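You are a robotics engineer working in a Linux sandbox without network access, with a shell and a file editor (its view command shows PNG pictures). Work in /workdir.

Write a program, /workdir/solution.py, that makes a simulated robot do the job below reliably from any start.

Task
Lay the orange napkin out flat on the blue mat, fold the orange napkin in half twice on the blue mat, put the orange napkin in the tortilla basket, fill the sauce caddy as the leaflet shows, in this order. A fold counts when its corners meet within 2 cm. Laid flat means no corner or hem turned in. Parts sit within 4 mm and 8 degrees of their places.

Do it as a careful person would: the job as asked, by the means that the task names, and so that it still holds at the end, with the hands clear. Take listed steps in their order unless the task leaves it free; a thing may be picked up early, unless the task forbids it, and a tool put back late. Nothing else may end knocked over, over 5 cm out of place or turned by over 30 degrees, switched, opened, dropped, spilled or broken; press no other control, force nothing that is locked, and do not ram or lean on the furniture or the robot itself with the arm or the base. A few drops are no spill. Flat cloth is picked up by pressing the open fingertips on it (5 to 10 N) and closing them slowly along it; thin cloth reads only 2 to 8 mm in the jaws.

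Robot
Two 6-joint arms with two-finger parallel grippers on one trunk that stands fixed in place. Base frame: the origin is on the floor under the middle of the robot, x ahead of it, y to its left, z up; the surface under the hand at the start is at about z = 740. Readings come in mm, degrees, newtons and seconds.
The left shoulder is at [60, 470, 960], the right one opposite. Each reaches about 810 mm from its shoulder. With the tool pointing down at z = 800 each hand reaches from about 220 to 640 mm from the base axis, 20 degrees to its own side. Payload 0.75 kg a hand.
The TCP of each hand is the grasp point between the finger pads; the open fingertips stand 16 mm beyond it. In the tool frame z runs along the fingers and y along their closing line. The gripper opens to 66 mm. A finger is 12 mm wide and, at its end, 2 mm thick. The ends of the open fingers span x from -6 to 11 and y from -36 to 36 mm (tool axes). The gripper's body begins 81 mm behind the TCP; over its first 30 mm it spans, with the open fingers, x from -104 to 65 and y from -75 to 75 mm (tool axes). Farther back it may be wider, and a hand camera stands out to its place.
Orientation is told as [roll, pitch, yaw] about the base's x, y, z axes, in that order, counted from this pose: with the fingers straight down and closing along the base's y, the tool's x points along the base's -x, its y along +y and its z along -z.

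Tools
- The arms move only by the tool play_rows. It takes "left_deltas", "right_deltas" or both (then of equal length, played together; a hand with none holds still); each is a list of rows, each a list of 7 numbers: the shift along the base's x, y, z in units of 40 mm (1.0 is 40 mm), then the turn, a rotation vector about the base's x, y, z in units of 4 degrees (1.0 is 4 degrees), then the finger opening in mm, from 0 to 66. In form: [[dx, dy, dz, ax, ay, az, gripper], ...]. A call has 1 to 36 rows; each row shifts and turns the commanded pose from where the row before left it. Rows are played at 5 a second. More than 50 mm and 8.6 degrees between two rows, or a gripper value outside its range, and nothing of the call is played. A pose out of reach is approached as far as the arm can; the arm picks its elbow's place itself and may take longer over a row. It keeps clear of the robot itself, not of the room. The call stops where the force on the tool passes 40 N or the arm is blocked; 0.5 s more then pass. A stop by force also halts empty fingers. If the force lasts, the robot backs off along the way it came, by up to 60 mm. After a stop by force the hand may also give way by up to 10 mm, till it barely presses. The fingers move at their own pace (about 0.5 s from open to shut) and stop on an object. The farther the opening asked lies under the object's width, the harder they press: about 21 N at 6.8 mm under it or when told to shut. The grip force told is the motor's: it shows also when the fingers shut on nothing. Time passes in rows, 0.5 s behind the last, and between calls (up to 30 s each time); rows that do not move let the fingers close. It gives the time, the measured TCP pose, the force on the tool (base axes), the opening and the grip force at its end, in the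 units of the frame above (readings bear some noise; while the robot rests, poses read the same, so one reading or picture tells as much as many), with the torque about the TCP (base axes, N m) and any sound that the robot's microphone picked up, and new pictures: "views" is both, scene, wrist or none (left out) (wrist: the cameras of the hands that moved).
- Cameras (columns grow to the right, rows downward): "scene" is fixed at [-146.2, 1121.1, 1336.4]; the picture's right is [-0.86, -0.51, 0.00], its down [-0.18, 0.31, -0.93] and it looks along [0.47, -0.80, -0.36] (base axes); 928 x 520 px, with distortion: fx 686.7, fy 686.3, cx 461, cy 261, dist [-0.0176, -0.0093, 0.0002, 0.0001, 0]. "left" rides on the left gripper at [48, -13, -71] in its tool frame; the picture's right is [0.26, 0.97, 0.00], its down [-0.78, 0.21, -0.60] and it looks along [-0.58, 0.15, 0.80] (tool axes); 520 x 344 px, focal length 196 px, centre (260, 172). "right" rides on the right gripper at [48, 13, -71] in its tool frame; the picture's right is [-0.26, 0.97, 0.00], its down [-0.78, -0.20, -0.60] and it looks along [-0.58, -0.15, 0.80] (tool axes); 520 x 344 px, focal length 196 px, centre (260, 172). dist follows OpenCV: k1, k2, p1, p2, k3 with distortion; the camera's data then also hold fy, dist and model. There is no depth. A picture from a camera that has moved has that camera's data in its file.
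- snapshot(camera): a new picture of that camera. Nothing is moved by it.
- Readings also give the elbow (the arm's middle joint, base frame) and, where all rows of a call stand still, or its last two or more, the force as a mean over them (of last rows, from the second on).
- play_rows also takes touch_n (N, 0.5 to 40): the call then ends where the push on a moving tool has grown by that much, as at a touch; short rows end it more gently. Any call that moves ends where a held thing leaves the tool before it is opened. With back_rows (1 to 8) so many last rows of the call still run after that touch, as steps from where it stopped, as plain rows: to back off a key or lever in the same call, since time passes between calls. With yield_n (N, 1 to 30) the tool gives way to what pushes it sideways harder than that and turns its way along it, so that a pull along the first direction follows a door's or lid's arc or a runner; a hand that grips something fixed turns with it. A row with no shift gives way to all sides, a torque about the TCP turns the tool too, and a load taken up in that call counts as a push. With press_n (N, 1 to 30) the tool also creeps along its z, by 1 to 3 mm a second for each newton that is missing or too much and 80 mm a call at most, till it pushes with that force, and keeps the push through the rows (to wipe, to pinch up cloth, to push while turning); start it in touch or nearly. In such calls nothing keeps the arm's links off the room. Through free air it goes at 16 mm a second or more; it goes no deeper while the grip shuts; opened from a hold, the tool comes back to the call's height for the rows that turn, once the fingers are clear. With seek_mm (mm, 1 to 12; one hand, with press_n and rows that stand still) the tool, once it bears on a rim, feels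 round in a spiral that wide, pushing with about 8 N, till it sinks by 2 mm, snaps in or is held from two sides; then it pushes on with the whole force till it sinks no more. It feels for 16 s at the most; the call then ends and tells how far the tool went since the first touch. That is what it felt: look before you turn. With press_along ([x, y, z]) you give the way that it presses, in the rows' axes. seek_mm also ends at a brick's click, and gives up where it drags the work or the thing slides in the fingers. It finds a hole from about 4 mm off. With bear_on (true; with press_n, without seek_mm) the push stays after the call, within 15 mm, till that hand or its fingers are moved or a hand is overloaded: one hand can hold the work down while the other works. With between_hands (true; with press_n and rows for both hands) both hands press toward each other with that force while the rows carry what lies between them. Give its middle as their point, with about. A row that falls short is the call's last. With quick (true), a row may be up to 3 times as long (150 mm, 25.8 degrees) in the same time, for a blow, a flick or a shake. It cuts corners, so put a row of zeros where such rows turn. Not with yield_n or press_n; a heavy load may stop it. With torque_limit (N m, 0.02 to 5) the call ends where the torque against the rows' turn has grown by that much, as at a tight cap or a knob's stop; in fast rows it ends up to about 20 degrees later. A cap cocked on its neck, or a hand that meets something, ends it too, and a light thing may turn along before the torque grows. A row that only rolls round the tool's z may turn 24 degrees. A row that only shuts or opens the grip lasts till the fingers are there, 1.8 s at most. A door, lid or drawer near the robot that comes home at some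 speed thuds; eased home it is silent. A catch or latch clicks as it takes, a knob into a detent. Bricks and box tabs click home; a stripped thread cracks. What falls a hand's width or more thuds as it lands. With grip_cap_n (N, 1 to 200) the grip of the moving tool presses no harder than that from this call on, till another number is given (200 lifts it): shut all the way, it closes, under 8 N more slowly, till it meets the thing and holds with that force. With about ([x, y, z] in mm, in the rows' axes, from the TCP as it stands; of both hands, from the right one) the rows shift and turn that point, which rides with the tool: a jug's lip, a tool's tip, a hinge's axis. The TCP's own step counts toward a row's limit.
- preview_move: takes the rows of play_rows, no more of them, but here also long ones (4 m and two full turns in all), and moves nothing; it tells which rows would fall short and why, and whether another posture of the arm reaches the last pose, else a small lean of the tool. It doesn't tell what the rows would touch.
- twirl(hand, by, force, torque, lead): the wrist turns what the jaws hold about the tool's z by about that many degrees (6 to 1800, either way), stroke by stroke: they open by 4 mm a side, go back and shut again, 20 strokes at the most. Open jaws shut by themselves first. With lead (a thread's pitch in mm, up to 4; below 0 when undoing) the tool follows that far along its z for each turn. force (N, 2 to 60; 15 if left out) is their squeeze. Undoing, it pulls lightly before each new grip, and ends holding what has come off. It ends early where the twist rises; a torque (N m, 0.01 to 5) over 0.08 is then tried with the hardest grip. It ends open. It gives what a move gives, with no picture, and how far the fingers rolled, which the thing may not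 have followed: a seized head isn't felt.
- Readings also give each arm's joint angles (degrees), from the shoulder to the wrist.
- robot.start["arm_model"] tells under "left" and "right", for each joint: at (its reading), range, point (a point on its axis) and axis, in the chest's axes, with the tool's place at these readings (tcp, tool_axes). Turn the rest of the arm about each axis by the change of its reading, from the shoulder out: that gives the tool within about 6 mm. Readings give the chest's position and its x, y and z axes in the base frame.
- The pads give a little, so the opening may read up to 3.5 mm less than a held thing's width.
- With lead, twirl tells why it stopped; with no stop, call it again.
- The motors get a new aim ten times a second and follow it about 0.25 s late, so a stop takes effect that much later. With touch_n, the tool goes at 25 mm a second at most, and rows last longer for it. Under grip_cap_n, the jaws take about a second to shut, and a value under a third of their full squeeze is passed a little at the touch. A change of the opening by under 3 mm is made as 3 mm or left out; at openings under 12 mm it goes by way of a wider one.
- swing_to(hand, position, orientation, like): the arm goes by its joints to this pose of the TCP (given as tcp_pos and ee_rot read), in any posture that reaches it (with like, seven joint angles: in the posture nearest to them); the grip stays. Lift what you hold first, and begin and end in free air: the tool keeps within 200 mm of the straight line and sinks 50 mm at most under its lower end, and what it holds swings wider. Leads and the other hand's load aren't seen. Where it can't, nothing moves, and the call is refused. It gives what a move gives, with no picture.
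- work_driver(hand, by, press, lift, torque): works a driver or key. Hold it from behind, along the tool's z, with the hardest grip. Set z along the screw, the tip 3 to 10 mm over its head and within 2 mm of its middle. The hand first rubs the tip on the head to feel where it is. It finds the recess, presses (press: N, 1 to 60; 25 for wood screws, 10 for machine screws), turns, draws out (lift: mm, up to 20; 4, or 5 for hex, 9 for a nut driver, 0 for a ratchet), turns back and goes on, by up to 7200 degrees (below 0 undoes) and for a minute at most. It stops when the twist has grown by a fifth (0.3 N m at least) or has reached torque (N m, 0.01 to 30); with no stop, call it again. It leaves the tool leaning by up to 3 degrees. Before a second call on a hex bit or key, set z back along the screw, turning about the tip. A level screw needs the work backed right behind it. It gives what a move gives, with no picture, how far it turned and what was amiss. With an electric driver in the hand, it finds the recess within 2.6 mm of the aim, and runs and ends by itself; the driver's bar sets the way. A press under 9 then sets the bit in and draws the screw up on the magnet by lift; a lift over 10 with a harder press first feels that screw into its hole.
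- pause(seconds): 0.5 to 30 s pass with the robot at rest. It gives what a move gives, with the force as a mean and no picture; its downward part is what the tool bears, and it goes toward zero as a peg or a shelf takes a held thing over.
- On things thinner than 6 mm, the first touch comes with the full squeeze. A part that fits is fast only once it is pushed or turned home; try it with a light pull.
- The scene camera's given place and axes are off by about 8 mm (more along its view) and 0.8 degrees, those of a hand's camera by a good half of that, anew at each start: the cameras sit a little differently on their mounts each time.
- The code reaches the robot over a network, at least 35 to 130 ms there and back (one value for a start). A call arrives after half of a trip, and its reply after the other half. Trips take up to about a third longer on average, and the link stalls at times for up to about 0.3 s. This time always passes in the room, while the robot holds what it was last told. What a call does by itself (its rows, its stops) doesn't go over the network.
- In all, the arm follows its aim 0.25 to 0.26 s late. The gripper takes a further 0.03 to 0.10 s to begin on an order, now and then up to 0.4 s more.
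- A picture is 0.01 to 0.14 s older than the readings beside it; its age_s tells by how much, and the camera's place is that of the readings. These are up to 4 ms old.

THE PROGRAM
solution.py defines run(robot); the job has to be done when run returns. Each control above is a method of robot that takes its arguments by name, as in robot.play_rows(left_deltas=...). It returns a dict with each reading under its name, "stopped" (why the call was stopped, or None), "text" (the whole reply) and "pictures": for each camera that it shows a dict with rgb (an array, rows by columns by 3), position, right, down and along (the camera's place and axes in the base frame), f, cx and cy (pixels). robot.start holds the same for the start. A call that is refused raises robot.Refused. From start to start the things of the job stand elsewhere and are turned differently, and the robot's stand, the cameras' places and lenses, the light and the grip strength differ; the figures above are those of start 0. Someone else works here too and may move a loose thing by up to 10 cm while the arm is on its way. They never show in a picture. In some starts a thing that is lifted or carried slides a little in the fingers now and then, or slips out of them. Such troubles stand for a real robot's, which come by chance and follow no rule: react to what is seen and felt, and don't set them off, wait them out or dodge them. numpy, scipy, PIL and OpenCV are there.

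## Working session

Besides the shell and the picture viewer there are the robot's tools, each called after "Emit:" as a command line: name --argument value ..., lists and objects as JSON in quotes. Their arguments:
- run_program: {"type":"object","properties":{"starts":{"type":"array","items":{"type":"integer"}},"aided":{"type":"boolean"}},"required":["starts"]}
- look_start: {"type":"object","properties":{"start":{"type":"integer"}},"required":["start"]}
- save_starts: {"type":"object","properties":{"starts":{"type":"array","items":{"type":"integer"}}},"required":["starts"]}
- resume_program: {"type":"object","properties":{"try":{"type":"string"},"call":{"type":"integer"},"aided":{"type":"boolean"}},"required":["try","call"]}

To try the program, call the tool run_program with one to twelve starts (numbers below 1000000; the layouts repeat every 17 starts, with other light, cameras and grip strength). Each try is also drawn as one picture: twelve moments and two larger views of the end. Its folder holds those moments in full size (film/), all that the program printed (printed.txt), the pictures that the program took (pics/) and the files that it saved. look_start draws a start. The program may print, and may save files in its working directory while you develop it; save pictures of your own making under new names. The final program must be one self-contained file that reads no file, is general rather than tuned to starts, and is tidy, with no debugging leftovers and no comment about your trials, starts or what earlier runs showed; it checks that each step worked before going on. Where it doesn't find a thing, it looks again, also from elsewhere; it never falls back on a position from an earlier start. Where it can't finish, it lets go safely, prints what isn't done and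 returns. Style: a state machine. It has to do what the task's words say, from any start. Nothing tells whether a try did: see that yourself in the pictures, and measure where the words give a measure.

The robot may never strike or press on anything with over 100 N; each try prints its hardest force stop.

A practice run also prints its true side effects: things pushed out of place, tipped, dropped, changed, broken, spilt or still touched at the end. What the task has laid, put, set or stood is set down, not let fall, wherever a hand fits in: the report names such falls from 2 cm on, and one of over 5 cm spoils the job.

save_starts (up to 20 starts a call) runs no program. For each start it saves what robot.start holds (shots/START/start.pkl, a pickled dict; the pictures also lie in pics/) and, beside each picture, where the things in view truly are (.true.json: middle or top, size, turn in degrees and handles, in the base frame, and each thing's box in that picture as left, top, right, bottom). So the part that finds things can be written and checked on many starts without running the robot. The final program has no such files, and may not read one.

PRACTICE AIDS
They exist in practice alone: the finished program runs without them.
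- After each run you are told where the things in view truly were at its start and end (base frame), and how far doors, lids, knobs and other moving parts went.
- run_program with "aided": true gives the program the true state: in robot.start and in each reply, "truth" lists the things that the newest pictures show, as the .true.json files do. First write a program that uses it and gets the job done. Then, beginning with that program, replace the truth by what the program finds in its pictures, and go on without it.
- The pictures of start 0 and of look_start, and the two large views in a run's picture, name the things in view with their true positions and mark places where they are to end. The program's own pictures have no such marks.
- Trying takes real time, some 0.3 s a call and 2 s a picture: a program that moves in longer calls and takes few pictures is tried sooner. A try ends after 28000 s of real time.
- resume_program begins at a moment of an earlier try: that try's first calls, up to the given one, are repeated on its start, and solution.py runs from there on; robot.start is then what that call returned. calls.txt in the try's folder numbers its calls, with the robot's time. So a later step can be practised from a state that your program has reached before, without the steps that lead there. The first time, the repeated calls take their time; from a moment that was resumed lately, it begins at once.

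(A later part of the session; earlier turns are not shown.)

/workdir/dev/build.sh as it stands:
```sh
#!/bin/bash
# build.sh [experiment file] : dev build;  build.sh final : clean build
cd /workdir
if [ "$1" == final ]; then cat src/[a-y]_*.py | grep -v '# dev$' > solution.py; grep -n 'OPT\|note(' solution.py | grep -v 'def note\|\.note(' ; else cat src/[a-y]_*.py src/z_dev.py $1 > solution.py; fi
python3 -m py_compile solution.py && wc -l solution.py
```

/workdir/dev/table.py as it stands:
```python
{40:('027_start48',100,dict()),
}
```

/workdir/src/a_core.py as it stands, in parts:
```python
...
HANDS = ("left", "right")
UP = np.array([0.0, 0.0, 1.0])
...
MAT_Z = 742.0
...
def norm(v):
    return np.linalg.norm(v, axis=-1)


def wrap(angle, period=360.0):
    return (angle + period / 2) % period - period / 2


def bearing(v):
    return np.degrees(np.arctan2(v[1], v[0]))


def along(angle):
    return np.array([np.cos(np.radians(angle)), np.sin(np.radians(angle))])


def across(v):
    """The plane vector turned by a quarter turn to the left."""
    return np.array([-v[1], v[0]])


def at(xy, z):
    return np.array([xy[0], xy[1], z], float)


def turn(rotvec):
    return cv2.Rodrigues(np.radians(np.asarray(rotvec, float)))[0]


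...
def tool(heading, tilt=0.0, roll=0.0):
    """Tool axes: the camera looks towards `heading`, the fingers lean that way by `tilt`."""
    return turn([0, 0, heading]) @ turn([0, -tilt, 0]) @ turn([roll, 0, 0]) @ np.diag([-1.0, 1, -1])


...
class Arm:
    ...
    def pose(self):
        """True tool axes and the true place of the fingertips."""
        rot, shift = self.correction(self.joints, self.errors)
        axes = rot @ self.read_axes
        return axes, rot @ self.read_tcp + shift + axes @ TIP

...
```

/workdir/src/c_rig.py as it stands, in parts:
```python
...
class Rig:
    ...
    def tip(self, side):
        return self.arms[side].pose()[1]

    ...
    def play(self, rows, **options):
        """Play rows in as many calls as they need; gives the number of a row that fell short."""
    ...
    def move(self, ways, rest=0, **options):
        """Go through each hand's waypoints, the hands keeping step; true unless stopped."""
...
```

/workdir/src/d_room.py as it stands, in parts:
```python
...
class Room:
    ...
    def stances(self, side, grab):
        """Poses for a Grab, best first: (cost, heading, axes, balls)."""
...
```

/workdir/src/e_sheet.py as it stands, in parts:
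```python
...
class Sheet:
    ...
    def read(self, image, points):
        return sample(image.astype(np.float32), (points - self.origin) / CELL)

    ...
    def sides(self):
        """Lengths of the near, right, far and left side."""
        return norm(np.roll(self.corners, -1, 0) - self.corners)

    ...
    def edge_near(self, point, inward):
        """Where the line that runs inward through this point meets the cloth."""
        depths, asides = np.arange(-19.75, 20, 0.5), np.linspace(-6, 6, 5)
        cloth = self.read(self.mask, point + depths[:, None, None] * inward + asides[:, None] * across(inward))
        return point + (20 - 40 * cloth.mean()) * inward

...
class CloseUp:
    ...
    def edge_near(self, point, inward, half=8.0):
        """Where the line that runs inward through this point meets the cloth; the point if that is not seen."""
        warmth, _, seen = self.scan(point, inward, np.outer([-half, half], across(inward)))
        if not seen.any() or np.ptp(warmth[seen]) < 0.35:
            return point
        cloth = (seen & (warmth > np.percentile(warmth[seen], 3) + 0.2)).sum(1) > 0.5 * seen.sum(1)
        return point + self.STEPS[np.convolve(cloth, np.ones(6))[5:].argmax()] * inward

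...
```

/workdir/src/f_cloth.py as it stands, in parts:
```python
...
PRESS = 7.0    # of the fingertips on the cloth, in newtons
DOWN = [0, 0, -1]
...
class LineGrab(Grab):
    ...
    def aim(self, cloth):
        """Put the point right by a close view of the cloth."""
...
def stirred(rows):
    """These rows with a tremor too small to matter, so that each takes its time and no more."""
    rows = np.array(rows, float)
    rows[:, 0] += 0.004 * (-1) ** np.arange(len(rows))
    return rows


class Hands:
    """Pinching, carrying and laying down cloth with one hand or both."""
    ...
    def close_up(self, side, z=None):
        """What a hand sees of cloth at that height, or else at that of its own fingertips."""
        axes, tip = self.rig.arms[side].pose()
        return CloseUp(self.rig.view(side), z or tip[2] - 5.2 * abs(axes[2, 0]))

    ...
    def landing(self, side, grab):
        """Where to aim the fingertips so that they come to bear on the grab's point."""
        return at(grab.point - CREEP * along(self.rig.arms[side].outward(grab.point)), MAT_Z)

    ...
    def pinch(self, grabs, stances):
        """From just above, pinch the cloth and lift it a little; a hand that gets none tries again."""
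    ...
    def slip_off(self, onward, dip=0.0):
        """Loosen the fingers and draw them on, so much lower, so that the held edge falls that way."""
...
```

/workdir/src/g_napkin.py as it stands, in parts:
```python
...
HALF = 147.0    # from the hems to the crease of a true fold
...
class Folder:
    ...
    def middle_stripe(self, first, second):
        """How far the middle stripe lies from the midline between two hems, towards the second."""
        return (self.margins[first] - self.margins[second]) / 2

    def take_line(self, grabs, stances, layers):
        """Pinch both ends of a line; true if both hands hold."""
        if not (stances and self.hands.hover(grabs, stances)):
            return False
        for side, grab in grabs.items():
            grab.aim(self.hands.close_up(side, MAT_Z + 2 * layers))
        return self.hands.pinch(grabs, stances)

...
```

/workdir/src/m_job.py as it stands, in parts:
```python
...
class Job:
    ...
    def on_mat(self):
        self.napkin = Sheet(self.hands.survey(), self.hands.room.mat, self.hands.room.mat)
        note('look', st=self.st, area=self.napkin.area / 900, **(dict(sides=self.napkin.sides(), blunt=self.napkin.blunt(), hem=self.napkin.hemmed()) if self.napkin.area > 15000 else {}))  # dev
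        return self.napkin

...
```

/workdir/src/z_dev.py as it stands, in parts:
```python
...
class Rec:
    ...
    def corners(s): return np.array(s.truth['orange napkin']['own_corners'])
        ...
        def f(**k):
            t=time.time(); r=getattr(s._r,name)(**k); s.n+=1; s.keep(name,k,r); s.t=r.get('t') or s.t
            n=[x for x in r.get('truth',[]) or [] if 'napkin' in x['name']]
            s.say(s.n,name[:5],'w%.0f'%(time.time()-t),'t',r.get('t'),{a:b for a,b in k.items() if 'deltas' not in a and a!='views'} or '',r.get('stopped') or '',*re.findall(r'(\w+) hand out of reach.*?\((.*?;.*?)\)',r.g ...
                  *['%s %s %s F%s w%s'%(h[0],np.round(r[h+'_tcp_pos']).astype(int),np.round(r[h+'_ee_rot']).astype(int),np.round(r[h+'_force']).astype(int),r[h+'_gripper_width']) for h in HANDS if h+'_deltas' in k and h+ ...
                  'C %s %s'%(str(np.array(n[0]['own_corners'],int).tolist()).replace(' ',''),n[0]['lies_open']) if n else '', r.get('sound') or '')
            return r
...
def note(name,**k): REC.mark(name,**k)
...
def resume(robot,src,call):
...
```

View /workdir/tmp/a.png

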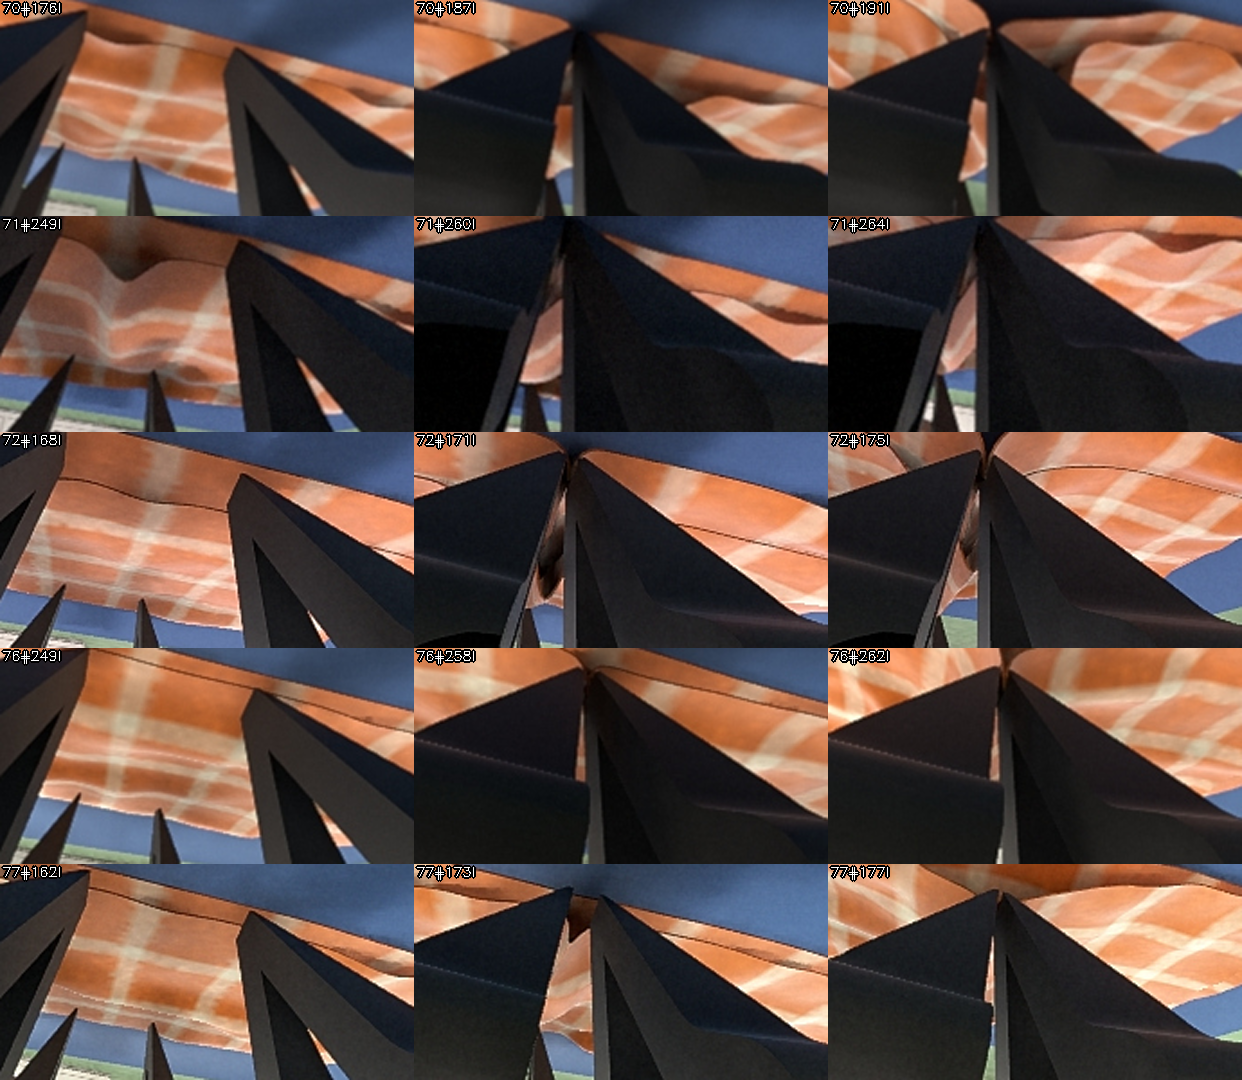

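```bash
cd /workdir && ls -t dev/*.py | tr '\n' ' '; echo; ls runs | sed 's/_start.*//' | uniq -c | awk '{printf "%s:%s ",$2,$1}'; echo; grep -l 'EdgeGrab' dev/*.py old*/*.py old*/*/*.py 2>/dev/null; ls old27 old37; ls *.md notes* 2>/dev/null; cat dev/g5.py
```

```text
dev/t68.py dev/corn.py dev/f3.py dev/smoke2.py dev/t67.py dev/t66.py dev/g5.py dev/t65.py dev/t64.py dev/t63.py dev/ev.py dev/smoke.py dev/t62.py dev/t61.py dev/t60.py dev/lib.py dev/t54.py dev/t53.py dev/table.py dev/t52.py dev/t51.py dev/hp.py dev/t50.py dev/g4.py dev/tops.py dev/fake.py dev/t42.py dev/t44.py dev/t49.py dev/t48.py dev/t47.py dev/t46.py dev/t45.py dev/g3.py dev/t43.py dev/g1.py dev/g2.py dev/t41.py dev/smoke3.py dev/t40.py dev/t38.py dev/pin.py dev/f2.py dev/t37.py dev/t35.py dev/t36.py dev/t34.py dev/t33.py dev/t32.py dev/t31.py dev/t29.py dev/t30.py dev/t28.py dev/t27.py dev/t26.py dev/t25.py dev/t24.py dev/t23.py dev/t22.py dev/t21.py dev/t20.py dev/t18.py dev/t17.py dev/t16.py dev/show.py dev/f1.py dev/t15.py dev/t14.py dev/t13.py dev/t12.py dev/c1.py dev/e8.py dev/x.py dev/stiff3.py dev/stiff2.py dev/stiff.py dev/shots.py dev/e6.py dev/e7.py dev/t11.py dev/t10.py dev/t9.py dev/t8.py dev/t7.py dev/fv2.py dev/e5.py dev/e4.py dev/e3.py dev/fv.py dev/t4.py dev/pinches.py dev/t_cal.py dev/brief.py dev/e2.py dev/t6.py dev/t5.py dev/t3.py dev/v1.py dev/e1.py dev/t2.py dev/fing.py dev/cal2.py dev/cal1.py dev/base0.py dev/cal0.py dev/mont.py 
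002:1 003:4 004:10 005:12 006:1 007:1 008:1 009:1 010:1 011:1 012:1 013:1 014:1 015:1 016:1 017:1 018:12 019:1 020:1 021:1 022:1 023:1 024:8 026:12 027:12 028:1 029:1 030:1 031:1 032:1 033:1 034:1 035:1 036:1 037:6 038:1 039:1 040:1 041:12 042:1 043:12 
dev/g5.py
old41/f_cloth.py
old41/g_napkin.py
old41/z_dev.py
old27:
a_core.py
b_calib.py
c_rig.py
d_room.py
e_sheet.py
f_cloth.py
g_napkin.py
h_things.py
i_caddy.py
m_job.py
z_dev.py

old37:
a_core.py
b_calib.py
c_rig.py
d_room.py
e_sheet.py
f_cloth.py
g_napkin.py
h_things.py
i_caddy.py
m_job.py
z_dev.py
def run(robot):
    job,state=resume(robot,'041_start60',59); job.st='spread'; globals()['JOB']=job
    try:
        hands,rig=job.hands,job.rig; sheet=job.on_mat(); sp=job.spreader
        pair,hem=sp.pairs(sheet)[0]; G=[g for g,sw,p in sp.grabs_for(sheet,pair,hem,True) if abs(sw)<60][0]
        g0=G['right']; edge=g0.point-8*g0.inward; iw=g0.inward
        def trial(edge,reach,roll,tilt,steps=None,press=7):
            g=EdgeGrab(edge,iw,reach); g.roll=roll*at(-across(iw),0)
            st=hands.plan({'right':g})['right']; st={'right':(0,st[1],turn(g.roll)@tool(st[1],tilt))}
            hands.hover({'right':g},st); hands.land({'right':g},st); out=[]
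            if steps:
                rig.play({'right':stirred([[0]*6+[g.opening]]*6)},press_n=press,press_along=DOWN); rig.picture('right'); out.append(REC.n)
                for o in steps:
                    rig.play({'right':stirred([[0]*6+[o]]*3)},press_n=press,press_along=DOWN); rig.picture('right'); out.append((REC.n,rig.arms['right'].width,rig.tip('right').round(1).tolist()))
            else:
                rig.play({'right':g.closing()},press_n=press,press_along=DOWN); rig.picture('right'); out.append(REC.n)
            rig.move({'right':[pose(rig.tip('right')+14*UP,pace=7),pose()]}); w=rig.arms['right'].width
            print(reach,roll,tilt,press,'w',w,out,REC.state().split(' ')[0])
            rig.move({'right':[pose(grip=40),pose(),pose(rig.tip('right')+40*UP)]}); return w>0.4
        if not trial(edge,27,5,0):
            if not trial(edge,27,5,0,[30,22,15,0]):
                for v in ((27,9,0),(27,2,0),(27,5,20),(36,5,0)):
                    if trial(edge,*v): break
    except Exception: print(traceback.format_exc()[-600:])
```

```bash
cd /workdir && for f in dev/e[0-9]*.py dev/g[1-4].py dev/f[12].py; do echo "#### $f $(wc -l <$f)"; grep -h '^def \|^"\|^#\|^    "' $f | cut -c1-150 | head -8; done 2>/dev/null | head -150
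```

```text
#### dev/e1.py 45
def pinch(rig,goals,opening=40,force=6):
    "goals: {side:(xy,heading,z)}"
def near_heading(arm,xy,h):
def run(robot):
#### dev/e2.py 95
def hem_side(sh,i,j):
def cornerness(sh,i):
def one_hand(robot,H,sh,v,first):
def two_hands(robot,H,sh,v):
def begin(robot):
def look(robot,H):
def run(robot):
#### dev/e3.py 36
def look(robot,H):
def report(robot,name):
def quad(sh):
    "corners near-left, near-right, far-right, far-left"
def run(robot):
#### dev/e4.py 56
def look(robot,H):
def report(robot,name):
def quad(sh):
    "corners near-left, near-right, far-right, far-left"
def letgo(robot,H,out,rel):
def run(robot):
#### dev/e5.py 60
def look(robot,H):
def report(robot,name):
def quad(sh):
    "corners near-left, near-right, far-right, far-left"
def letgo(robot,H,out,z,far,w=30):
def run(robot):
#### dev/e6.py 27
def run(robot):
#### dev/e7.py 23
def run(robot):
#### dev/e8.py 33
def transfer(robot,rig,N,sh):
def run(robot):
#### dev/g1.py 44
# two-layer pinch trials at both near corners of a halved napkin
def pairs_at(c,halved):
def make(side,halved,v):
def trial(job,halved,F,vl,vr,P):
def run(robot):
#### dev/g2.py 29
# second-fold trials
def fold2(job,halved,d='s',reach=44,roll=3,F=9,off=16,back=3,H=26,endroll=0,op=55,slow=0,fwd=0,side_shift=0):
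def run(robot):
#### dev/g3.py 25
# second fold by lifting the spine
def fold2(job,halved,inset=5,op=46,F=8,tilt=22,back=14,dy=0,H=150,endH=16,endroll=20,run=150,pace=22):
def run(robot):
#### dev/g4.py 13
def redirect(job,name):
def run(robot):
#### dev/f1.py 17
def redirect(job,name):
def run(robot):
#### dev/f2.py 27
def vary(reach,still,roll):
def redirect(job,name):
def run(robot):
```

```bash
cd /workdir && cat dev/g1.py dev/g2.py dev/e5.py | cut -c1-260; for n in 028 029 030 031 032 033 034; do echo "## $n"; cat runs/${n}_*/printed.txt | cut -c1-200 | head -14; done
```

```text
# two-layer pinch trials at both near corners of a halved napkin
BASE=28
TABLE=eval(open('/workdir/dev/table.py').read())
def pairs_at(c,halved):
    out={}
    for side,k in zip(HANDS,halved.corners[:2]):
        i=np.argsort(norm(c[:,:2]-k))[:2]; out[side]=i[np.argsort(c[i,2])]
    return out
def make(side,halved,v):
    away,rightward=halved.axes; sign=1 if side=='left' else -1; corner=halved.corners[HANDS.index(side)]; inw=sign*rightward
    d,reach,roll,mode,off=v[:5]; un=v[5] if len(v)>5 else 0.
    edge,inward={'s':(corner+off*away,inw),'n':(corner+off*inw,away),'d':(corner,unit(inw+away))}[d[0]]
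    g=Grab.at_edge(edge,inward,reach,mode,roll); g.unroll=un
    if d.endswith('N'): g.point=g.point+28*inward; g.roll=g.roll*0
    return g
def trial(job,halved,F,vl,vr,P):
    rig,hands=job.rig,job.hands; OPT['press']=F
    grabs={s:make(s,halved,v) for s,v in zip(HANDS,(vl,vr)) if v}; st=hands.plan(grabs)
    if not st: print('no stance'); return
    def goal(s): return at(grabs[s].point-CREEP*along(rig.arms[s].outward(grabs[s].point)),MAT_Z),st[s][2]
    c0=REC.corners()
    hands.approach({s:goal(s) for s in grabs},{s:grabs[s].opening for s in grabs})
    rig.move({s:pose(goal(s)[0]+5*UP,goal(s)[1],pace=7) for s in grabs})
    hands.squeeze(grabs); t0={s:rig.arms[s].pose() for s in grabs}; w0={s:rig.arms[s].width for s in grabs}
    rig.play(dict.fromkeys(grabs,np.zeros((1,7))),views='wrist'); c1=REC.corners(); n1=REC.n
    rig.move({s:[pose(rig.tip(s)+14*UP,pace=7),pose(rig.tip(s)+55*UP+at(halved.axes[1],0)*22*rig.arms[s].sign,pace=14)] for s in grabs},rest=1,views='wrist'); c2=REC.corners()
    for s,v in zip(HANDS,(vl,vr)):
        if not v: continue
        i=P[s]; tip=rig.tip(s); y=t0[s][0][:,1]*np.sign(t0[s][0][:2,1]@grabs[s].inward); A=np.array([at(halved.axes[0],0),at(halved.axes[1]*rig.arms[s].sign,0),UP])
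        f=lambda x:str(np.round(A@x).astype(int).tolist()).replace(' ','')
        ok=''.join('+' if c2[j,2]>762 else '-' for j in i)
        line='%s %s F%g %s rl%.0f w%.1f/%.1f was%s low%s top%s'%(ok,s[0],F,str(v).replace(' ','').replace("'",''),np.degrees(np.arcsin(y[2])),OPT['first'][s][0],rig.arms[s].width,f(c0[i[1]]-c0[i[0]]),f(c2[i[0]]-tip),f(c2[i[1]]-tip))
        print(line); print(REC.run,n1,line,file=open('/workdir/tmp/trials.txt','a'))
    hands.headings={s:st[s][1] for s in grabs}; return t0
def run(robot):
    num=int(re.search(r'/(\d+)_start',os.getcwd()).group(1)); src,call,*rounds=TABLE[num]
    job,_=resume(robot,src,call); globals()['JOB']=job; job.st='x'; halved=job.napkin; rig=job.rig
    for k,(F,vl,vr) in enumerate(rounds):
        if k: halved=job.on_mat()
        else: rig.picture('left')
        if k==0: P=pairs_at(REC.corners(),halved)
        t0=trial(job,halved,F,vl,vr,P)
        if t0 and k+1<len(rounds):
            rig.move({s:pose(at(t0[s][1],MAT_Z+24),pace=14) for s in t0}); job.hands.release(55)
# second-fold trials
TABLE=eval(open('/workdir/dev/table.py').read())
def fold2(job,halved,d='s',reach=44,roll=3,F=9,off=16,back=3,H=26,endroll=0,op=55,slow=0,fwd=0,side_shift=0):
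    rig,hands=job.rig,job.hands; OPT['press']=F; (away,rightward),(left,right)=halved.axes,halved.corners[:2]
    c=REC.corners(); o=np.lexsort((c[:,2],c[:,1]>c[:,1].mean()))
    edge,inward={'s':(left+off*away,rightward),'d':(left,unit(rightward+away))}[d]
    grab=Grab.at_edge(edge,inward,reach,1,roll); st=job.folder.pinch({'left':grab})
    if not st: print('no pinch'); return
    start,middle,heading=rig.tip('left')[:2],(left+right)/2,st['left'][1]; length=norm(start-middle); a0=bearing([-(start-middle)@rightward,(start-middle)@away])
    def swing(angle,radius,height,yaw):
        level=np.sqrt(radius**2-height**2)*along(angle)
        return pose(at(middle+level@[-rightward,away],MAT_Z+height),tool(heading+yaw),pace=22)
    yaws={'s':(25,55,40,20,0),'d':(0,0,-30,-60,-90)}[d]
    rig.move({'left':[swing(a0+3,length-5,18,0),swing(a0+8,length-12,32,0)]},views='wrist'); c1=REC.corners(); held=c1[o[2:]]-rig.tip('left')
    mirror=lambda v:v-2*(v@rightward)*rightward
    inw=mirror(inward); end=right+mirror(start-left)+back*inw+fwd*away
    ax=turn(endroll*at(across(inw),0)*-1)@tool(heading+yaws[4])
    way=[swing(45,.92*length,52,yaws[0]),swing(92,.98*length,48,yaws[1]),swing(122,length,42,yaws[2]),swing(165-a0,length,max(35,H),yaws[3]),pose(at(end,MAT_Z+H),ax,pace=15)]
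    rig.move({'left':way}); rig.settle({'left':way[-1][:2]},tries=1); tip=rig.tip('left'); rig.picture('left'); c2=REC.corners()
    if slow: rig.move({'left':[pose(grip=g) for g in np.linspace(8,op,slow)]},views='wrist')
    else: rig.move({'left':[pose(grip=op),pose(),pose()]},views='wrist')
    c3=REC.corners(); rig.move({'left':[pose(tip+45*UP,pace=15),pose(tip+90*UP,pace=25)]},views='wrist'); hands.headings={}; c4=REC.corners()
    sh=job.on_mat(); A=np.array([at(away,0),at(rightward,0),UP]); f=lambda x:str(np.round(x@A.T).astype(int).tolist()).replace(' ','')
    D=norm(c4[:,None]-c4); line='%s held%s w%.1f tip%s open%s end(C,A,B)%s Dmoved%s max%.0f sides%s'%(str(TABLE[REC.run][2]).replace(' ','').replace("'",''),f(held),OPT['first']['left'][0],f(tip-c4[o[0]]),f(c3[o[2:]]-c4[o[0]]),f(c4[o[1:]]-c4[o[0]]),f(c4[o[0]]-
    print(line); print(REC.run,line,file=open('/workdir/tmp/trials.txt','a'))
def run(robot):
    num=int(re.search(r'/(\d+)_start',os.getcwd()).group(1)); src,call,k=TABLE[num]
    job,_=resume(robot,src,call); globals()['JOB']=job; job.st='x'; job.rig.picture('left')
    fold2(job,job.napkin,**k)
def look(robot,H):
    V=H.survey(); sh=Sheet(V,H.room.mat); robot.mark('look',area=sh.area/SIZE**2*100); return sh
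def report(robot,name):
    c=robot.corners(); D=norm(c[:,None]-c[None]); print(name,c.astype(int).tolist(),'pairs',np.sort(D[np.triu_indices(4,1)]).round().tolist(),robot.truth['orange napkin']['lies_open'])
def quad(sh):
    "corners near-left, near-right, far-right, far-left"
    return np.array([sh.outline[(sh.outline@d).argmax()] for d in ([-1,1],[-1,-1],[1,-1],[1,1])])
VAR={15:dict(roll=20,z1=751,press=1,w=44,d=14,f=6,u=.5,z2=754,pick='spine'),
16:dict(roll=0,z1=751,press=3,w=32,d=9,f=9,u=.5,z2=758,pick='corner'),
17:dict(roll=20,z1=749,press=0,w=40,d=11,f=7,u=.33,z2=751,pick='spine2')}
def letgo(robot,H,out,z,far,w=30):
    rig=H.rig; T=H.tips(); out=at(out,0)
    rig.move({s:[pose(at(t,z),grip=w,pace=6),pose(),pose(at(t,z)+far*out,pace=12),pose(at(t,790)+(far+10)*out,pace=25)] for s,t in T.items()})
    H.headings={}
def run(robot):
    robot,rig,room,H=resume(robot,'005_start8'); P=VAR[robot.run]; print(P)
    sh=Sheet([rig.view(s) for s in HANDS],room.mat); robot.mark('look'); Q=quad(sh)
    way=-1
    src=dict(zip(HANDS,Q[[3,2]])); dst=dict(zip(HANDS,Q[[0,1]]))
    spots={};st={}
    for s,a in rig.arms.items():
        h=-90*a.sign; xy=src[s]+np.array([way*9,-a.sign*10]); spots[s]=(xy,h); st[s]=(0,h,a.reaching(at(xy,742),h,0))
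    H.pinch(spots,st,32); T=H.tips()
    goal={s:dst[s]+(T[s][:2]-src[s])*[-1,1]+[3,0] for s in HANDS}
    over=norm(goal['left']-goal['right'])-norm(T['left']-T['right'])
    for s,a in rig.arms.items(): goal[s][1]-=a.sign*over/2
    ways={s:[] for s in HANDS}
    for u,z,pace in((.06,25,20),(.3,85,30),(.55,100,30),(.85,55,30),(1,10,15)):
        for s,a in rig.arms.items():
            p=at(T[s][:2]+(goal[s]-T[s][:2])*u,742+z); ax=a.reaching(p,st[s][1],0)
            ways[s].append(pose(p,turn([0,-P['roll']*u,0])@ax,pace=pace))
    rig.move(ways); rig.settle({s:ways[s][-1][:2] for s in HANDS},tries=1)
    report(robot,'down'); robot.mark('down')
    letgo(robot,H,[-1,0],P['z1'],36); report(robot,'swept')
    G={s:(at(dst[s]+[28,-a.sign*28],746),tool(-90*a.sign)) for s,a in rig.arms.items()}
    rig.move({s:[pose(p+35*UP,ax,0),pose(),pose(p+3*UP,pace=10)] for s,(p,ax) in G.items()})
    if P['press']: rig.play({s:[[0.005,0,0,0,0,0,0]]*4+[[-.075,0,0,0,0,0,0]]*4+[[0]*7] for s in HANDS},press_n=P['press'],press_along=[0,0,-1])
    else: rig.move({s:[pose(p-5*UP,pace=4),pose(p-5*UP-[12,0,0],pace=3)] for s,(p,ax) in G.items()})
    print({s:(rig.tip(s)-G[s][0]).round(1) for s in HANDS}); report(robot,'dragged')
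    sh=look(robot,H); report(robot,'end1'); Q=quad(sh)
    a=rig.arms['right']; u=P['u']; src=Q[1]+(Q[2]-Q[1])*u; dst=Q[0]+(Q[3]-Q[0])*u; d=unit(dst-src); h=bearing(d)-90
    spots={'right':(src+P['d']*d,h)}; st={'right':(0,h,a.reaching(at(src,742),h,0))}
    H.pinch(spots,st,P['w'],P['f']); t=rig.tip('right')[:2]; report(robot,'pinched2')
    goal=dst-d*((t-src)@d+12); W=[]
    for u,z in zip((.06,.3,.55,.85,1),(20,55,65,40,12)):
        p=at(t+(goal-t)*u,742+z); W.append(pose(p,a.leaned(p,h),pace=25))
    rig.move({'right':W}); rig.settle({'right':W[-1][:2]},tries=1); print('w',a.width)
    rig.picture('right'); robot.mark('down'); report(robot,'down2')
    letgo(robot,H,d,P['z2'],50)
    sh=look(robot,H); report(robot,'end2'); Q=quad(sh)
    a=rig.arms['left']; B=np.array(robot.truth['tortilla basket']['centre'][:2])
    if P['pick']=='corner': src=Q[0]; d=unit(Q[2]-Q[0]); spot=src+22*d; w=44; L=195
    else: src=(Q[1]+Q[2])/2; d=unit((Q[0]+Q[3])/2-src); spot=src+(12 if P['pick']=='spine' else 20)*d; w=40 if P['pick']=='spine' else 54; L=140
    h=wrap(bearing(d)-90+45,180)-45 if P['pick']!='corner' else bearing(d)-90
    rig.move({'right':rig.leaning('right',[330,-250,1000],50,10)})
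    H.pinch({'left':(spot,h)},{'left':(0,h,tool(h))},w,7); t=rig.tip('left'); print('w',a.width); report(robot,'pinched3')
    end=B+t[:2]-Q.mean(0)
    rig.move({'left':[pose(at(t[:2]+20*d,790),pace=20),pose(at(t[:2]+.5*L*d,800+L),pace=30),pose(at(end+L*.9*d,800+L),pace=35)]}); robot.snapshot(camera='scene'); report(robot,'hung')
    rig.move({'left':[pose(at(end+L*.9*d,755+L),pace=25),pose(at(end+L*.5*d,750+L*.62),pace=25),pose(at(end+L*.12*d,775),pace=25),pose(at(end,755),pace=12)]}); report(robot,'down3')
    H.release(40); rig.look({'left':pose(at(B+[-70,0],930),tool(0,0),OPEN)}); report(robot,'end3'); robot.snapshot(camera='scene')
## 028
++ l F11 (s,44,3,1,16) rl3 w6.2/2.7 was[5,5,2] low[-20,0,0] top[-19,-1,4]
-+ r F11 (s,30,4,0,16) rl4 w1.6/1.6 was[2,2,16] low[-18,-27,-58] top[-12,0,9]
## 029
-+ l F11 (s,30,4,0,16) rl4 w7.3/1.4 was[5,5,2] low[-21,-29,-59] top[-15,0,12]
++ r F11 (s,44,3,1,16) rl3 w2.2/2.2 was[2,2,16] low[-9,-1,5] top[-8,1,27]
## 030
++ l F11 (d,44,3,1,0) rl3 w2.4/2.4 was[5,5,2] low[-5,-3,1] top[-3,-5,5]
++ r F11 (n,44,3,1,16) rl3 w4.6/2.7 was[2,2,16] low[-8,-12,-2] top[-9,-8,14]
## 031
{d:s} held[[-22,0,2],[-15,0,10]] w7.6 tip[20,-47,25] open[[-4,-39,9],[-3,-32,12]] end(C,A,B)[[-4,-2,15],[-4,-39,9],[-3,-32,12]] Dmoved[0,0,0] max41 sides[149. 148. 149. 151.]
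## 032
{d:d} held[[-6,-2,0],[-4,-4,5]] w2.4 tip[34,-33,25] open[[22,-15,19],[22,-13,15]] end(C,A,B)[[-1,-2,17],[22,-15,19],[22,-13,15]] Dmoved[0,0,0] max33 sides[148. 148. 149. 151.]
## 033
++ l F12 (sN,40,0,0,7) rl1 w1.9/1.9 was[5,5,2] low[-14,-12,-20] top[-3,-19,14]
-+ r F12 (sN,55,0,0,25) rl1 w4.1/1.9 was[2,2,16] low[-28,-77,-56] top[-27,-9,-7]
## 034
-+ l F22 (sN,55,0,0,7) rl2 w6.5/1.9 was[5,5,2] low[-17,-80,-53] top[-3,-13,-8]
-+ r F22 (sN,40,0,0,10) rl1 w2.4/1.9 was[2,2,16] low[-13,-68,-57] top[-13,-6,-22]
```

```bash
cd /workdir && for d in runs/041_* runs/043_* runs/037_*; do awk -v d=$d '/state to=check_halved/{n=$4;t=$5} /look st=check_halved/{print d,n,t,$4,$(NF-2)}' $d/dev.txt | head -1; done | sort -t= -k3 -n | head -14; cat dev/g3.py | tail -8 | cut -c1-300
```

```text
runs/041_start68 n=101 t=183.2 area=50.3 P[9,25,289,297,298,305]
runs/041_start60 n=120 t=203.2 area=50.2 P[2,4,294,295,296,297]
runs/037_start53 n=118 t=213.1 area=48.7 C[[312,-171,766],[321,-171,743],[300,108,743],[316,117,748]]
runs/037_start51 n=118 t=215.3 area=50.0 C[[303,-191,743],[297,-177,743],[313,117,743],[301,96,743]]
runs/041_start59 n=132 t=238.6 area=53.9 P[25,29,288,293,294,297]
runs/043_start72 n=141 t=240.5 area=53.1 P[16,24,290,295,295,302]
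runs/041_start64 n=140 t=241.8 area=51.0 P[1,4,291,292,295,296]
runs/041_start58 n=130 t=246.3 area=52.5 P[22,24,291,294,296,301]
runs/043_start77 n=135 t=247.7 area=51.2 P[4,5,292,293,295,296]
runs/041_start67 n=141 t=249.6 area=54.1 P[24,24,291,292,297,300]
runs/043_start70 n=145 t=263.1 area=50.6 P[4,18,278,282,295,299]
runs/037_start55 n=145 t=284.1 area=45.1 C[[323,103,755],[319,-168,765],[302,-166,743],[315,108,742]]
runs/043_start74 n=162 t=288.2 area=50.3 P[15,15,282,289,297,304]
runs/041_start66 n=180 t=314.9 area=52.7 P[21,26,280,290,294,305]
    T=hands.tips(); rig.move({s:[pose(grip=40),pose(),pose(T[s]+45*UP,pace=15)] for s in HANDS},views='wrist'); hands.headings={}; c4=REC.corners()
    sh=job.on_mat(); D=norm(c4[:,None]-c4)
    line='%s pinch(D,C,A,B)%s hang%s end(C,A,B)%s max%.0f sides%s'%(str(TABLE[REC.run][2]).replace(' ','').replace("'",''),f((c1-c)[o]),f(c2[o]-tip),f(c4[o[1:]]-c4[o[0]]),D.max(),sh.sides().round())
    print(line); print(REC.run,line,file=open('/workdir/tmp/trials.txt','a'))
def run(robot):
    num=int(re.search(r'/(\d+)_start',os.getcwd()).group(1)); src,call,k=TABLE[num]
    job,_=resume(robot,src,call); globals()['JOB']=job; job.st='x'; job.rig.picture('left')
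    fold2(job,job.napkin,**k)
```

```bash
cd /workdir && cat > dev/g6.py <<'E'
# second fold with edge grabs at both ends of the midline
TABLE=eval(open('/workdir/dev/table.py').read())
class EndGrab(LineGrab):
    def __init__(s,edge,inward,stripe,reach,still,roll,at_hem=True):
        opening=reach+11
        super().__init__(edge,inward,reach-opening/2,stripe,at_hem)
        s.opening,s.still,s.roll=opening,still,roll*at(-across(inward),0)
    def vary(s): pass
def land(self,grabs,stances):
    rig,aims=self.rig,{side:self.landing(side,grab)+grab.lead for side,grab in grabs.items()}
    for tries_left in (3,2,1,0):
        rig.move({side:pose(aim+5*UP,stances[side][2],pace=7) for side,aim in aims.items()})
        if not tries_left: return
        rig.play({side:stirred([[0]*6+[grabs[side].opening]]*5) for side in aims},press_n=PRESS-2,press_along=DOWN)
        for side in list(aims):
            grab=grabs[side]; grab.aim(self.close_up(side,MAT_Z+3)); miss=grab.point+grab.lead[:2]-rig.tip(side)[:2]
            note('landed',s=side[0],miss=np.array([miss@across(grab.inward),miss@grab.inward]))
            aims[side]+=at(0.75*miss,0)
            if abs(miss@across(grab.inward))<2.5 and abs(miss@grab.inward)<5: del aims[side]
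        if not aims: return
        rig.move({side:[pose(rig.tip(side)+9*UP,pace=9),pose(aim+16*UP,pace=9)] for side,aim in aims.items()})
Hands.land=land
def fold2(job,halved,reach=28,still=1,roll=3,rreach=30,rstill=0,rroll=2.5,tilt=30,lead=4,line=0,out=1):
    rig,hands,F=job.rig,job.hands,job.folder; away,rightward=halved.axes; b=bearing(away)
    c=REC.corners(); o=np.lexsort((c[:,2],c[:,1]>c[:,1].mean()))
    hem=halved.edge_near(halved.corners[:2].mean(0),away); stripe=F.middle_stripe('left','right')*rightward; crease=halved.edge_near(hem+HALF*away,-away)
    G={'left':EndGrab(hem,away,stripe,reach,still,roll),'right':EndGrab(crease,-away,stripe,rreach,rstill,rroll,False)}
    st={s:(0,b-90*a.sign,turn(G[s].roll)@tool(b-90*a.sign,tilt)) for s,a in rig.arms.items()}
    for s,a in rig.arms.items(): G[s].lead=at(lead*a.sign*rightward,0)
    ok=F.take_line(G,st,2); W=[rig.arms[s].width for s in HANDS]; c1=REC.corners()
    rig.move({s:pose(at(t,MAT_Z+40),pace=12) for s,t in hands.tips().items()},views='both')
    tips=hands.tips(); onward,run,spine=along(90),182,F.home+[-4,56]; ln=along(180); half=norm(tips['left']-tips['right'])/2+1.5
    swing=turn([0,0,wrap(-b)]); path=(run,150,22),(run,146,22),(run-62,116,16),(0.35*run,62,22),(12,18,14)
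    ways={s:[pose(at(t,MAT_Z+150),pace=22)]+[pose(at(spine-back*onward+rig.arms[s].sign*half*ln,MAT_Z+h),swing@st[s][2],pace=p) for back,h,p in path] for s,t in tips.items()}
    rig.move({s:w[:2] for s,w in ways.items()},views='scene'); c2=REC.corners(); tip=rig.tip('left')
    rig.move({s:w[2:] for s,w in ways.items()}); W+=[rig.arms[s].width for s in HANDS]
    if out:
        rig.move({s:[pose(grip=14),pose(t-4*UP,pace=7),pose(t-4*UP+at(14*rig.arms[s].sign*ln,0),pace=7),pose(t-4*UP+at(24*rig.arms[s].sign*ln,0),grip=20,pace=7),pose(t+at(26*rig.arms[s].sign*ln,50),grip=40,pace=16)] for s,t in hands.tips().items()}); hands.headings={}
    else: hands.slip_off(onward)
    sh=job.on_mat(); c4=REC.corners(); D=norm(c4[:,None]-c4); f=lambda x:str(np.round(x).astype(int).tolist()).replace(' ','')
    line='%s W%s span%.0f pinch(D,C,A,B)%s hang%s end(C,A,B)%s max%.0f sides%s'%(str(TABLE[REC.run]).replace(' ','').replace("'",''),W,2*half,f((c1-c)[o]),f(c2[o]-tip),f(c4[o[1:]]-c4[o[0]]),D.max(),sh.sides().round())
    print(line); print(REC.run,line,file=open('/workdir/tmp/trials.txt','a'))
def run(robot):
    num=int(re.search(r'/(\d+)_start',os.getcwd()).group(1)); src,call,k=TABLE[num]
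    job,_=resume(robot,src,call); globals()['JOB']=job; job.st='x'
    try: fold2(job,job.on_mat(),**k)
    except Exception: print(traceback.format_exc()[-700:])
E
cat > dev/table.py <<'E'
{44:('041_start60',120,dict()),45:('041_start60',120,dict(reach=20,roll=4,out=0)),46:('041_start60',120,dict(reach=36,roll=3))}
E
dev/build.sh dev/g6.py; head -3 runs/041_start60/calls.txt; sed -n 120,122p runs/041_start60/calls.txt | cut -c1-150
```

```text
2710 solution.py
1 2.4 s play_rows
2 2.4 s snapshot
3 2.5 s snapshot
120 203.2 s play_rows
121 205.8 s play_rows
122 205.9 s snapshot
```

Emit:
resume_program --try "041_start60" --call 120 --aided true

```text
start 60: the program ran to its end; ended at 235 s after 23 calls; force stops 0; side effects: none; picture: runs/044_start60/film.png
truly, at the start (base frame, mm): orange napkin middle [587.0, 296.0, 753.0], its own corners [[525.0, 366.0, 755.0], [542.0, 254.0, 742.0], [633.0, 287.0, 770.0], [664.0, 394.0, 741.0]], 32% lying open; blue mat top [435.0, -25.0, 742.0], turned -90.0 degrees; tortilla basket top [365.0, 345.0, 745.0], turned -99.0 degrees; sauce caddy middle [468.0, -459.0, 770.0], turned -111.0 degrees; red sauce bottle middle [327.0, -444.0, 801.0], turned -94.0 degrees; green sauce bottle middle [504.0, -286.0, 801.0], turned -124.0 degrees; yellow sauce bottle middle [268.0, -276.0, 801.0], turned -46.0 degrees; salt shaker middle [249.0, -380.0, 774.0], turned -177.0 degrees; pepper shaker middle [261.0, -466.0, 774.0], turned 154.0 degrees; chili shaker middle [319.0, -373.0, 774.0], turned -65.0 degrees; tortilla basket middle [365.0, 345.0, 757.0], turned -99.0 degrees
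truly, at the end (base frame, mm): orange napkin middle [391.0, -41.0, 747.0], its own corners [[347.0, -110.0, 743.0], [309.0, -118.0, 742.0], [305.0, -114.0, 748.0], [345.0, -94.0, 743.0]], 30% lying open; blue mat top [435.0, -25.0, 742.0], turned -90.0 degrees; tortilla basket top [365.0, 345.0, 745.0], turned -99.0 degrees; sauce caddy middle [468.0, -459.0, 770.0], turned -111.0 degrees; red sauce bottle middle [327.0, -444.0, 801.0], turned -94.0 degrees; green sauce bottle middle [504.0, -286.0, 801.0], turned -124.0 degrees; yellow sauce bottle middle [268.0, -276.0, 801.0], turned -46.0 degrees; salt shaker middle [249.0, -380.0, 774.0], turned -177.0 degrees; pepper shaker middle [261.0, -466.0, 774.0], turned 154.0 degrees; chili shaker middle [319.0, -373.0, 774.0], turned -65.0 degrees; tortilla basket middle [365.0, 345.0, 757.0], turned -99.0 degrees
(041_start60,120,{}) W[1.9, 1.6, 1.9, 1.6] span118 pinch(D,C,A,B)[[1,8,0],[9,14,3],[1,-6,0],[6,-9,-1]] hang[[-5,-6,-118],[-10,-9,-107],[27,12,-146],[23,55,-135]] end(C,A,B)[[-4,4,6],[38,8,1],[36,24,1]] max45 sides[162. 146. 177. 155.]
```

```bash
cd /workdir; grep -v snaps runs/044_start60/dev.txt | sed 's/.press_n.*1\]}//' | cut -c1-200 | tail -28; ls runs/044_start60/pics
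```

```text
4 play_ w5 t 209.5   l [310 -30 768] [  6 -28 -94] F[-1  2  2] w38.8 r [440 -27 769] [  3 -28  88] F[-1 -1  2] w40.6 C [[320,115,745],[327,-182,743],[323,-180,743],[318,114,751]] 0.5 
   miss {'l': [-4.1, 1.8, -2.9], 'r': [-4.9, 2.1, -0.0]}
== aim s=2 off=-3.0 deep=0.5 z=746.0 
== aim s=-178 off=-1.5 deep=-0.0 z=746.0 
7 play_ w3 t 210.8   l [317 -40 760] [  6 -29 -94] F[-2  4  2] w38.8 r [445 -23 756] [  2 -28  88] F[-4 -4  2] w40.6 C [[320,115,745],[327,-182,743],[323,-179,743],[318,114,751]] 0.51 
8 play_ w8 t 212.3 {  l [318 -42 758] [  7 -29 -94] F[-3  8  9] w38.8 r [447 -22 756] [  2 -28  88] F[-7 -7  8] w40.3 C [[320,114,745],[327,-182,743],[324,-178,743],[318,114,750]] 0.51 
== aim s=2 off=-1.0 deep=2.0 z=745.0 
== landed s=l miss=[-0.2,-0.8] 
== aim s=-178 off=0.0 deep=0.0 z=745.0 
== landed s=r miss=[-0.5,1.4] 
11 play_ w17 t 216.0 {  l [334 -45 758] [  7 -30 -94] F[-6  6  8] w1.9 r [447 -17 756] [  2 -29  88] F[-5 -5 10] w3.4 C [[321,110,745],[327,-174,743],[330,-167,744],[324,105,749]] 0.46 
12 play_ w4 t 217.1 {  l [334 -45 758] [  7 -30 -94] F[-6  6  9] w1.9 r [447 -17 757] [  2 -29  88] F[-5 -5  7] w3.4 C [[321,110,745],[327,-174,743],[329,-167,744],[324,105,749]] 0.46 
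13 play_ w6 t 218.3 {  l [334 -45 758] [  7 -30 -94] F[-2  3  5] w1.9 r [447 -18 757] [  2 -29  88] F[-3 -3  7] w3.1 C [[321,110,745],[326,-174,743],[329,-167,744],[324,105,749]] 0.46 
== tuck  
   !! gap arms 5 room 105
16 play_ w7 t 219.8   l [336 -46 775] [  7 -30 -94] F[ 3 -6 -4] w1.9 r [447 -17 770] [  2 -29  88] F[ 5  3 -3] w1.6 C [[321,109,745],[328,-174,743],[332,-166,746],[324,105,750]] 0.45 
== pinch s=l k=N n=0 op=39 roll=3 F=7.0 w=(1.9,1.9,1.9) rl=3.6 par=[0.0,2.999999999996673,0.0,0.0,31.0] 
== pinch s=r k=N n=0 op=41 roll=2 F=7.0 w=(3.4,3.1,1.6) rl=1.7 par=[0.0,2.499999999997227,0.0,0.0,31.0] 
   !! gap arms 4 room 104
17 play_ w6 t 220.7   l [336 -46 792] [  7 -30 -94] F[ 2 -4 -4] w1.9 r [447 -18 789] [  2 -29  88] F[ 3  3 -2] w1.6 C [[322,106,746],[330,-169,743],[334,-162,747],[325,102,750]] 0.44 
   !! gap arms 4 room 84
18 play_ w18 t 224.2   l [ 330 -159  902] [  8 -30 -93] F[-4  9  0] w1.9 r [ 443 -160  902] [  3 -27  86] F[3 4 0] w1.6 C [[356,-146,747],[324,-164,775],[319,-167,786],[352,-103,758]] 0.15 
   miss {'l': [5.6, 2.1, 1.2]}
19 play_ w19 t 228.0   l [320   8 770] [  6 -28 -96] F[ 4 -4 -2] w1.9 r [434  14 768] [  3 -28  86] F[-6 -4  1] w1.6 C [[346,-111,744],[309,-118,742],[301,-116,748],[346,-95,743]] 0.29 
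20 play_ w16 t 231.6   l [290   6 820] [  6 -28 -96] F[ 0  1 -3] w39.7 r [468  12 818] [  2 -28  86] F[ 1  1 -3] w39.7 C [[347,-110,743],[309,-118,742],[305,-114,748],[345,-94,743]] 0.3 
   miss {'l': [-5.7, -1.1, -1.5], 'r': [7.0, -1.5, -0.0]}
21 play_ w3 t 234.4   l [ 355  148 1051] [   2   -3 -100] F[-2  1 -3] w65.7 r [ 349 -141 1049] [-4 -3 95] F[3 3 1] w65.7 C [[347,-110,743],[309,-118,742],[305,-114,748],[345,-94,743]] 0.3 
== look st=x area=29.1 sides=[161.8,145.9,177.1,155.3] blunt=[8.3,8.6,1.7,12.8] hem=[1.0,1.0,1.0,1.0,0.0,0.0,0.0,0.0] C[[347,-110,743],[309,-118,742],[305,-114,748],[345,-94,743]] P[6,16,39,42,43,45] 
151_left.json
151_left.png
152_right.json
152_right.png
154_left.json
154_left.png
155_right.json
155_right.png
158_left.json
158_left.png
159_right.json
159_right.png
164_left.json
164_left.png
165_right.json
165_right.png
167_left.json
167_left.png
167_right.json
167_right.png
167_scene.json
167_scene.png
168_scene.json
168_scene.png
172_left.json
172_left.png
173_right.json
173_right.png
```

```bash
cd /workdir && python3 - <<'E'
import cv2,numpy as np
d='runs/044_start60/pics/'
I=[cv2.imread(d+n+'.png') for n in('158_left','164_left','167_left','159_right','165_right','167_right')]
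I=[cv2.resize(i[40:290,90:430],None,fx=1.25,fy=1.25) for i in I]
S=[cv2.imread(d+n+'.png') for n in('167_scene','168_scene')]; print(S[0].shape)
S=[cv2.resize(s[170:370,290:590],None,fx=2.125,fy=2.125,interpolation=cv2.INTER_CUBIC) for s in S]
a=np.vstack([np.hstack(I[:3]),np.hstack(I[3:])]); s=np.hstack(S); w=min(a.shape[1],s.shape[1])
cv2.imwrite('tmp/a.png',np.vstack([a[:,:w],s[:,:w]]))
E
```

```text
(520, 928, 3)
```

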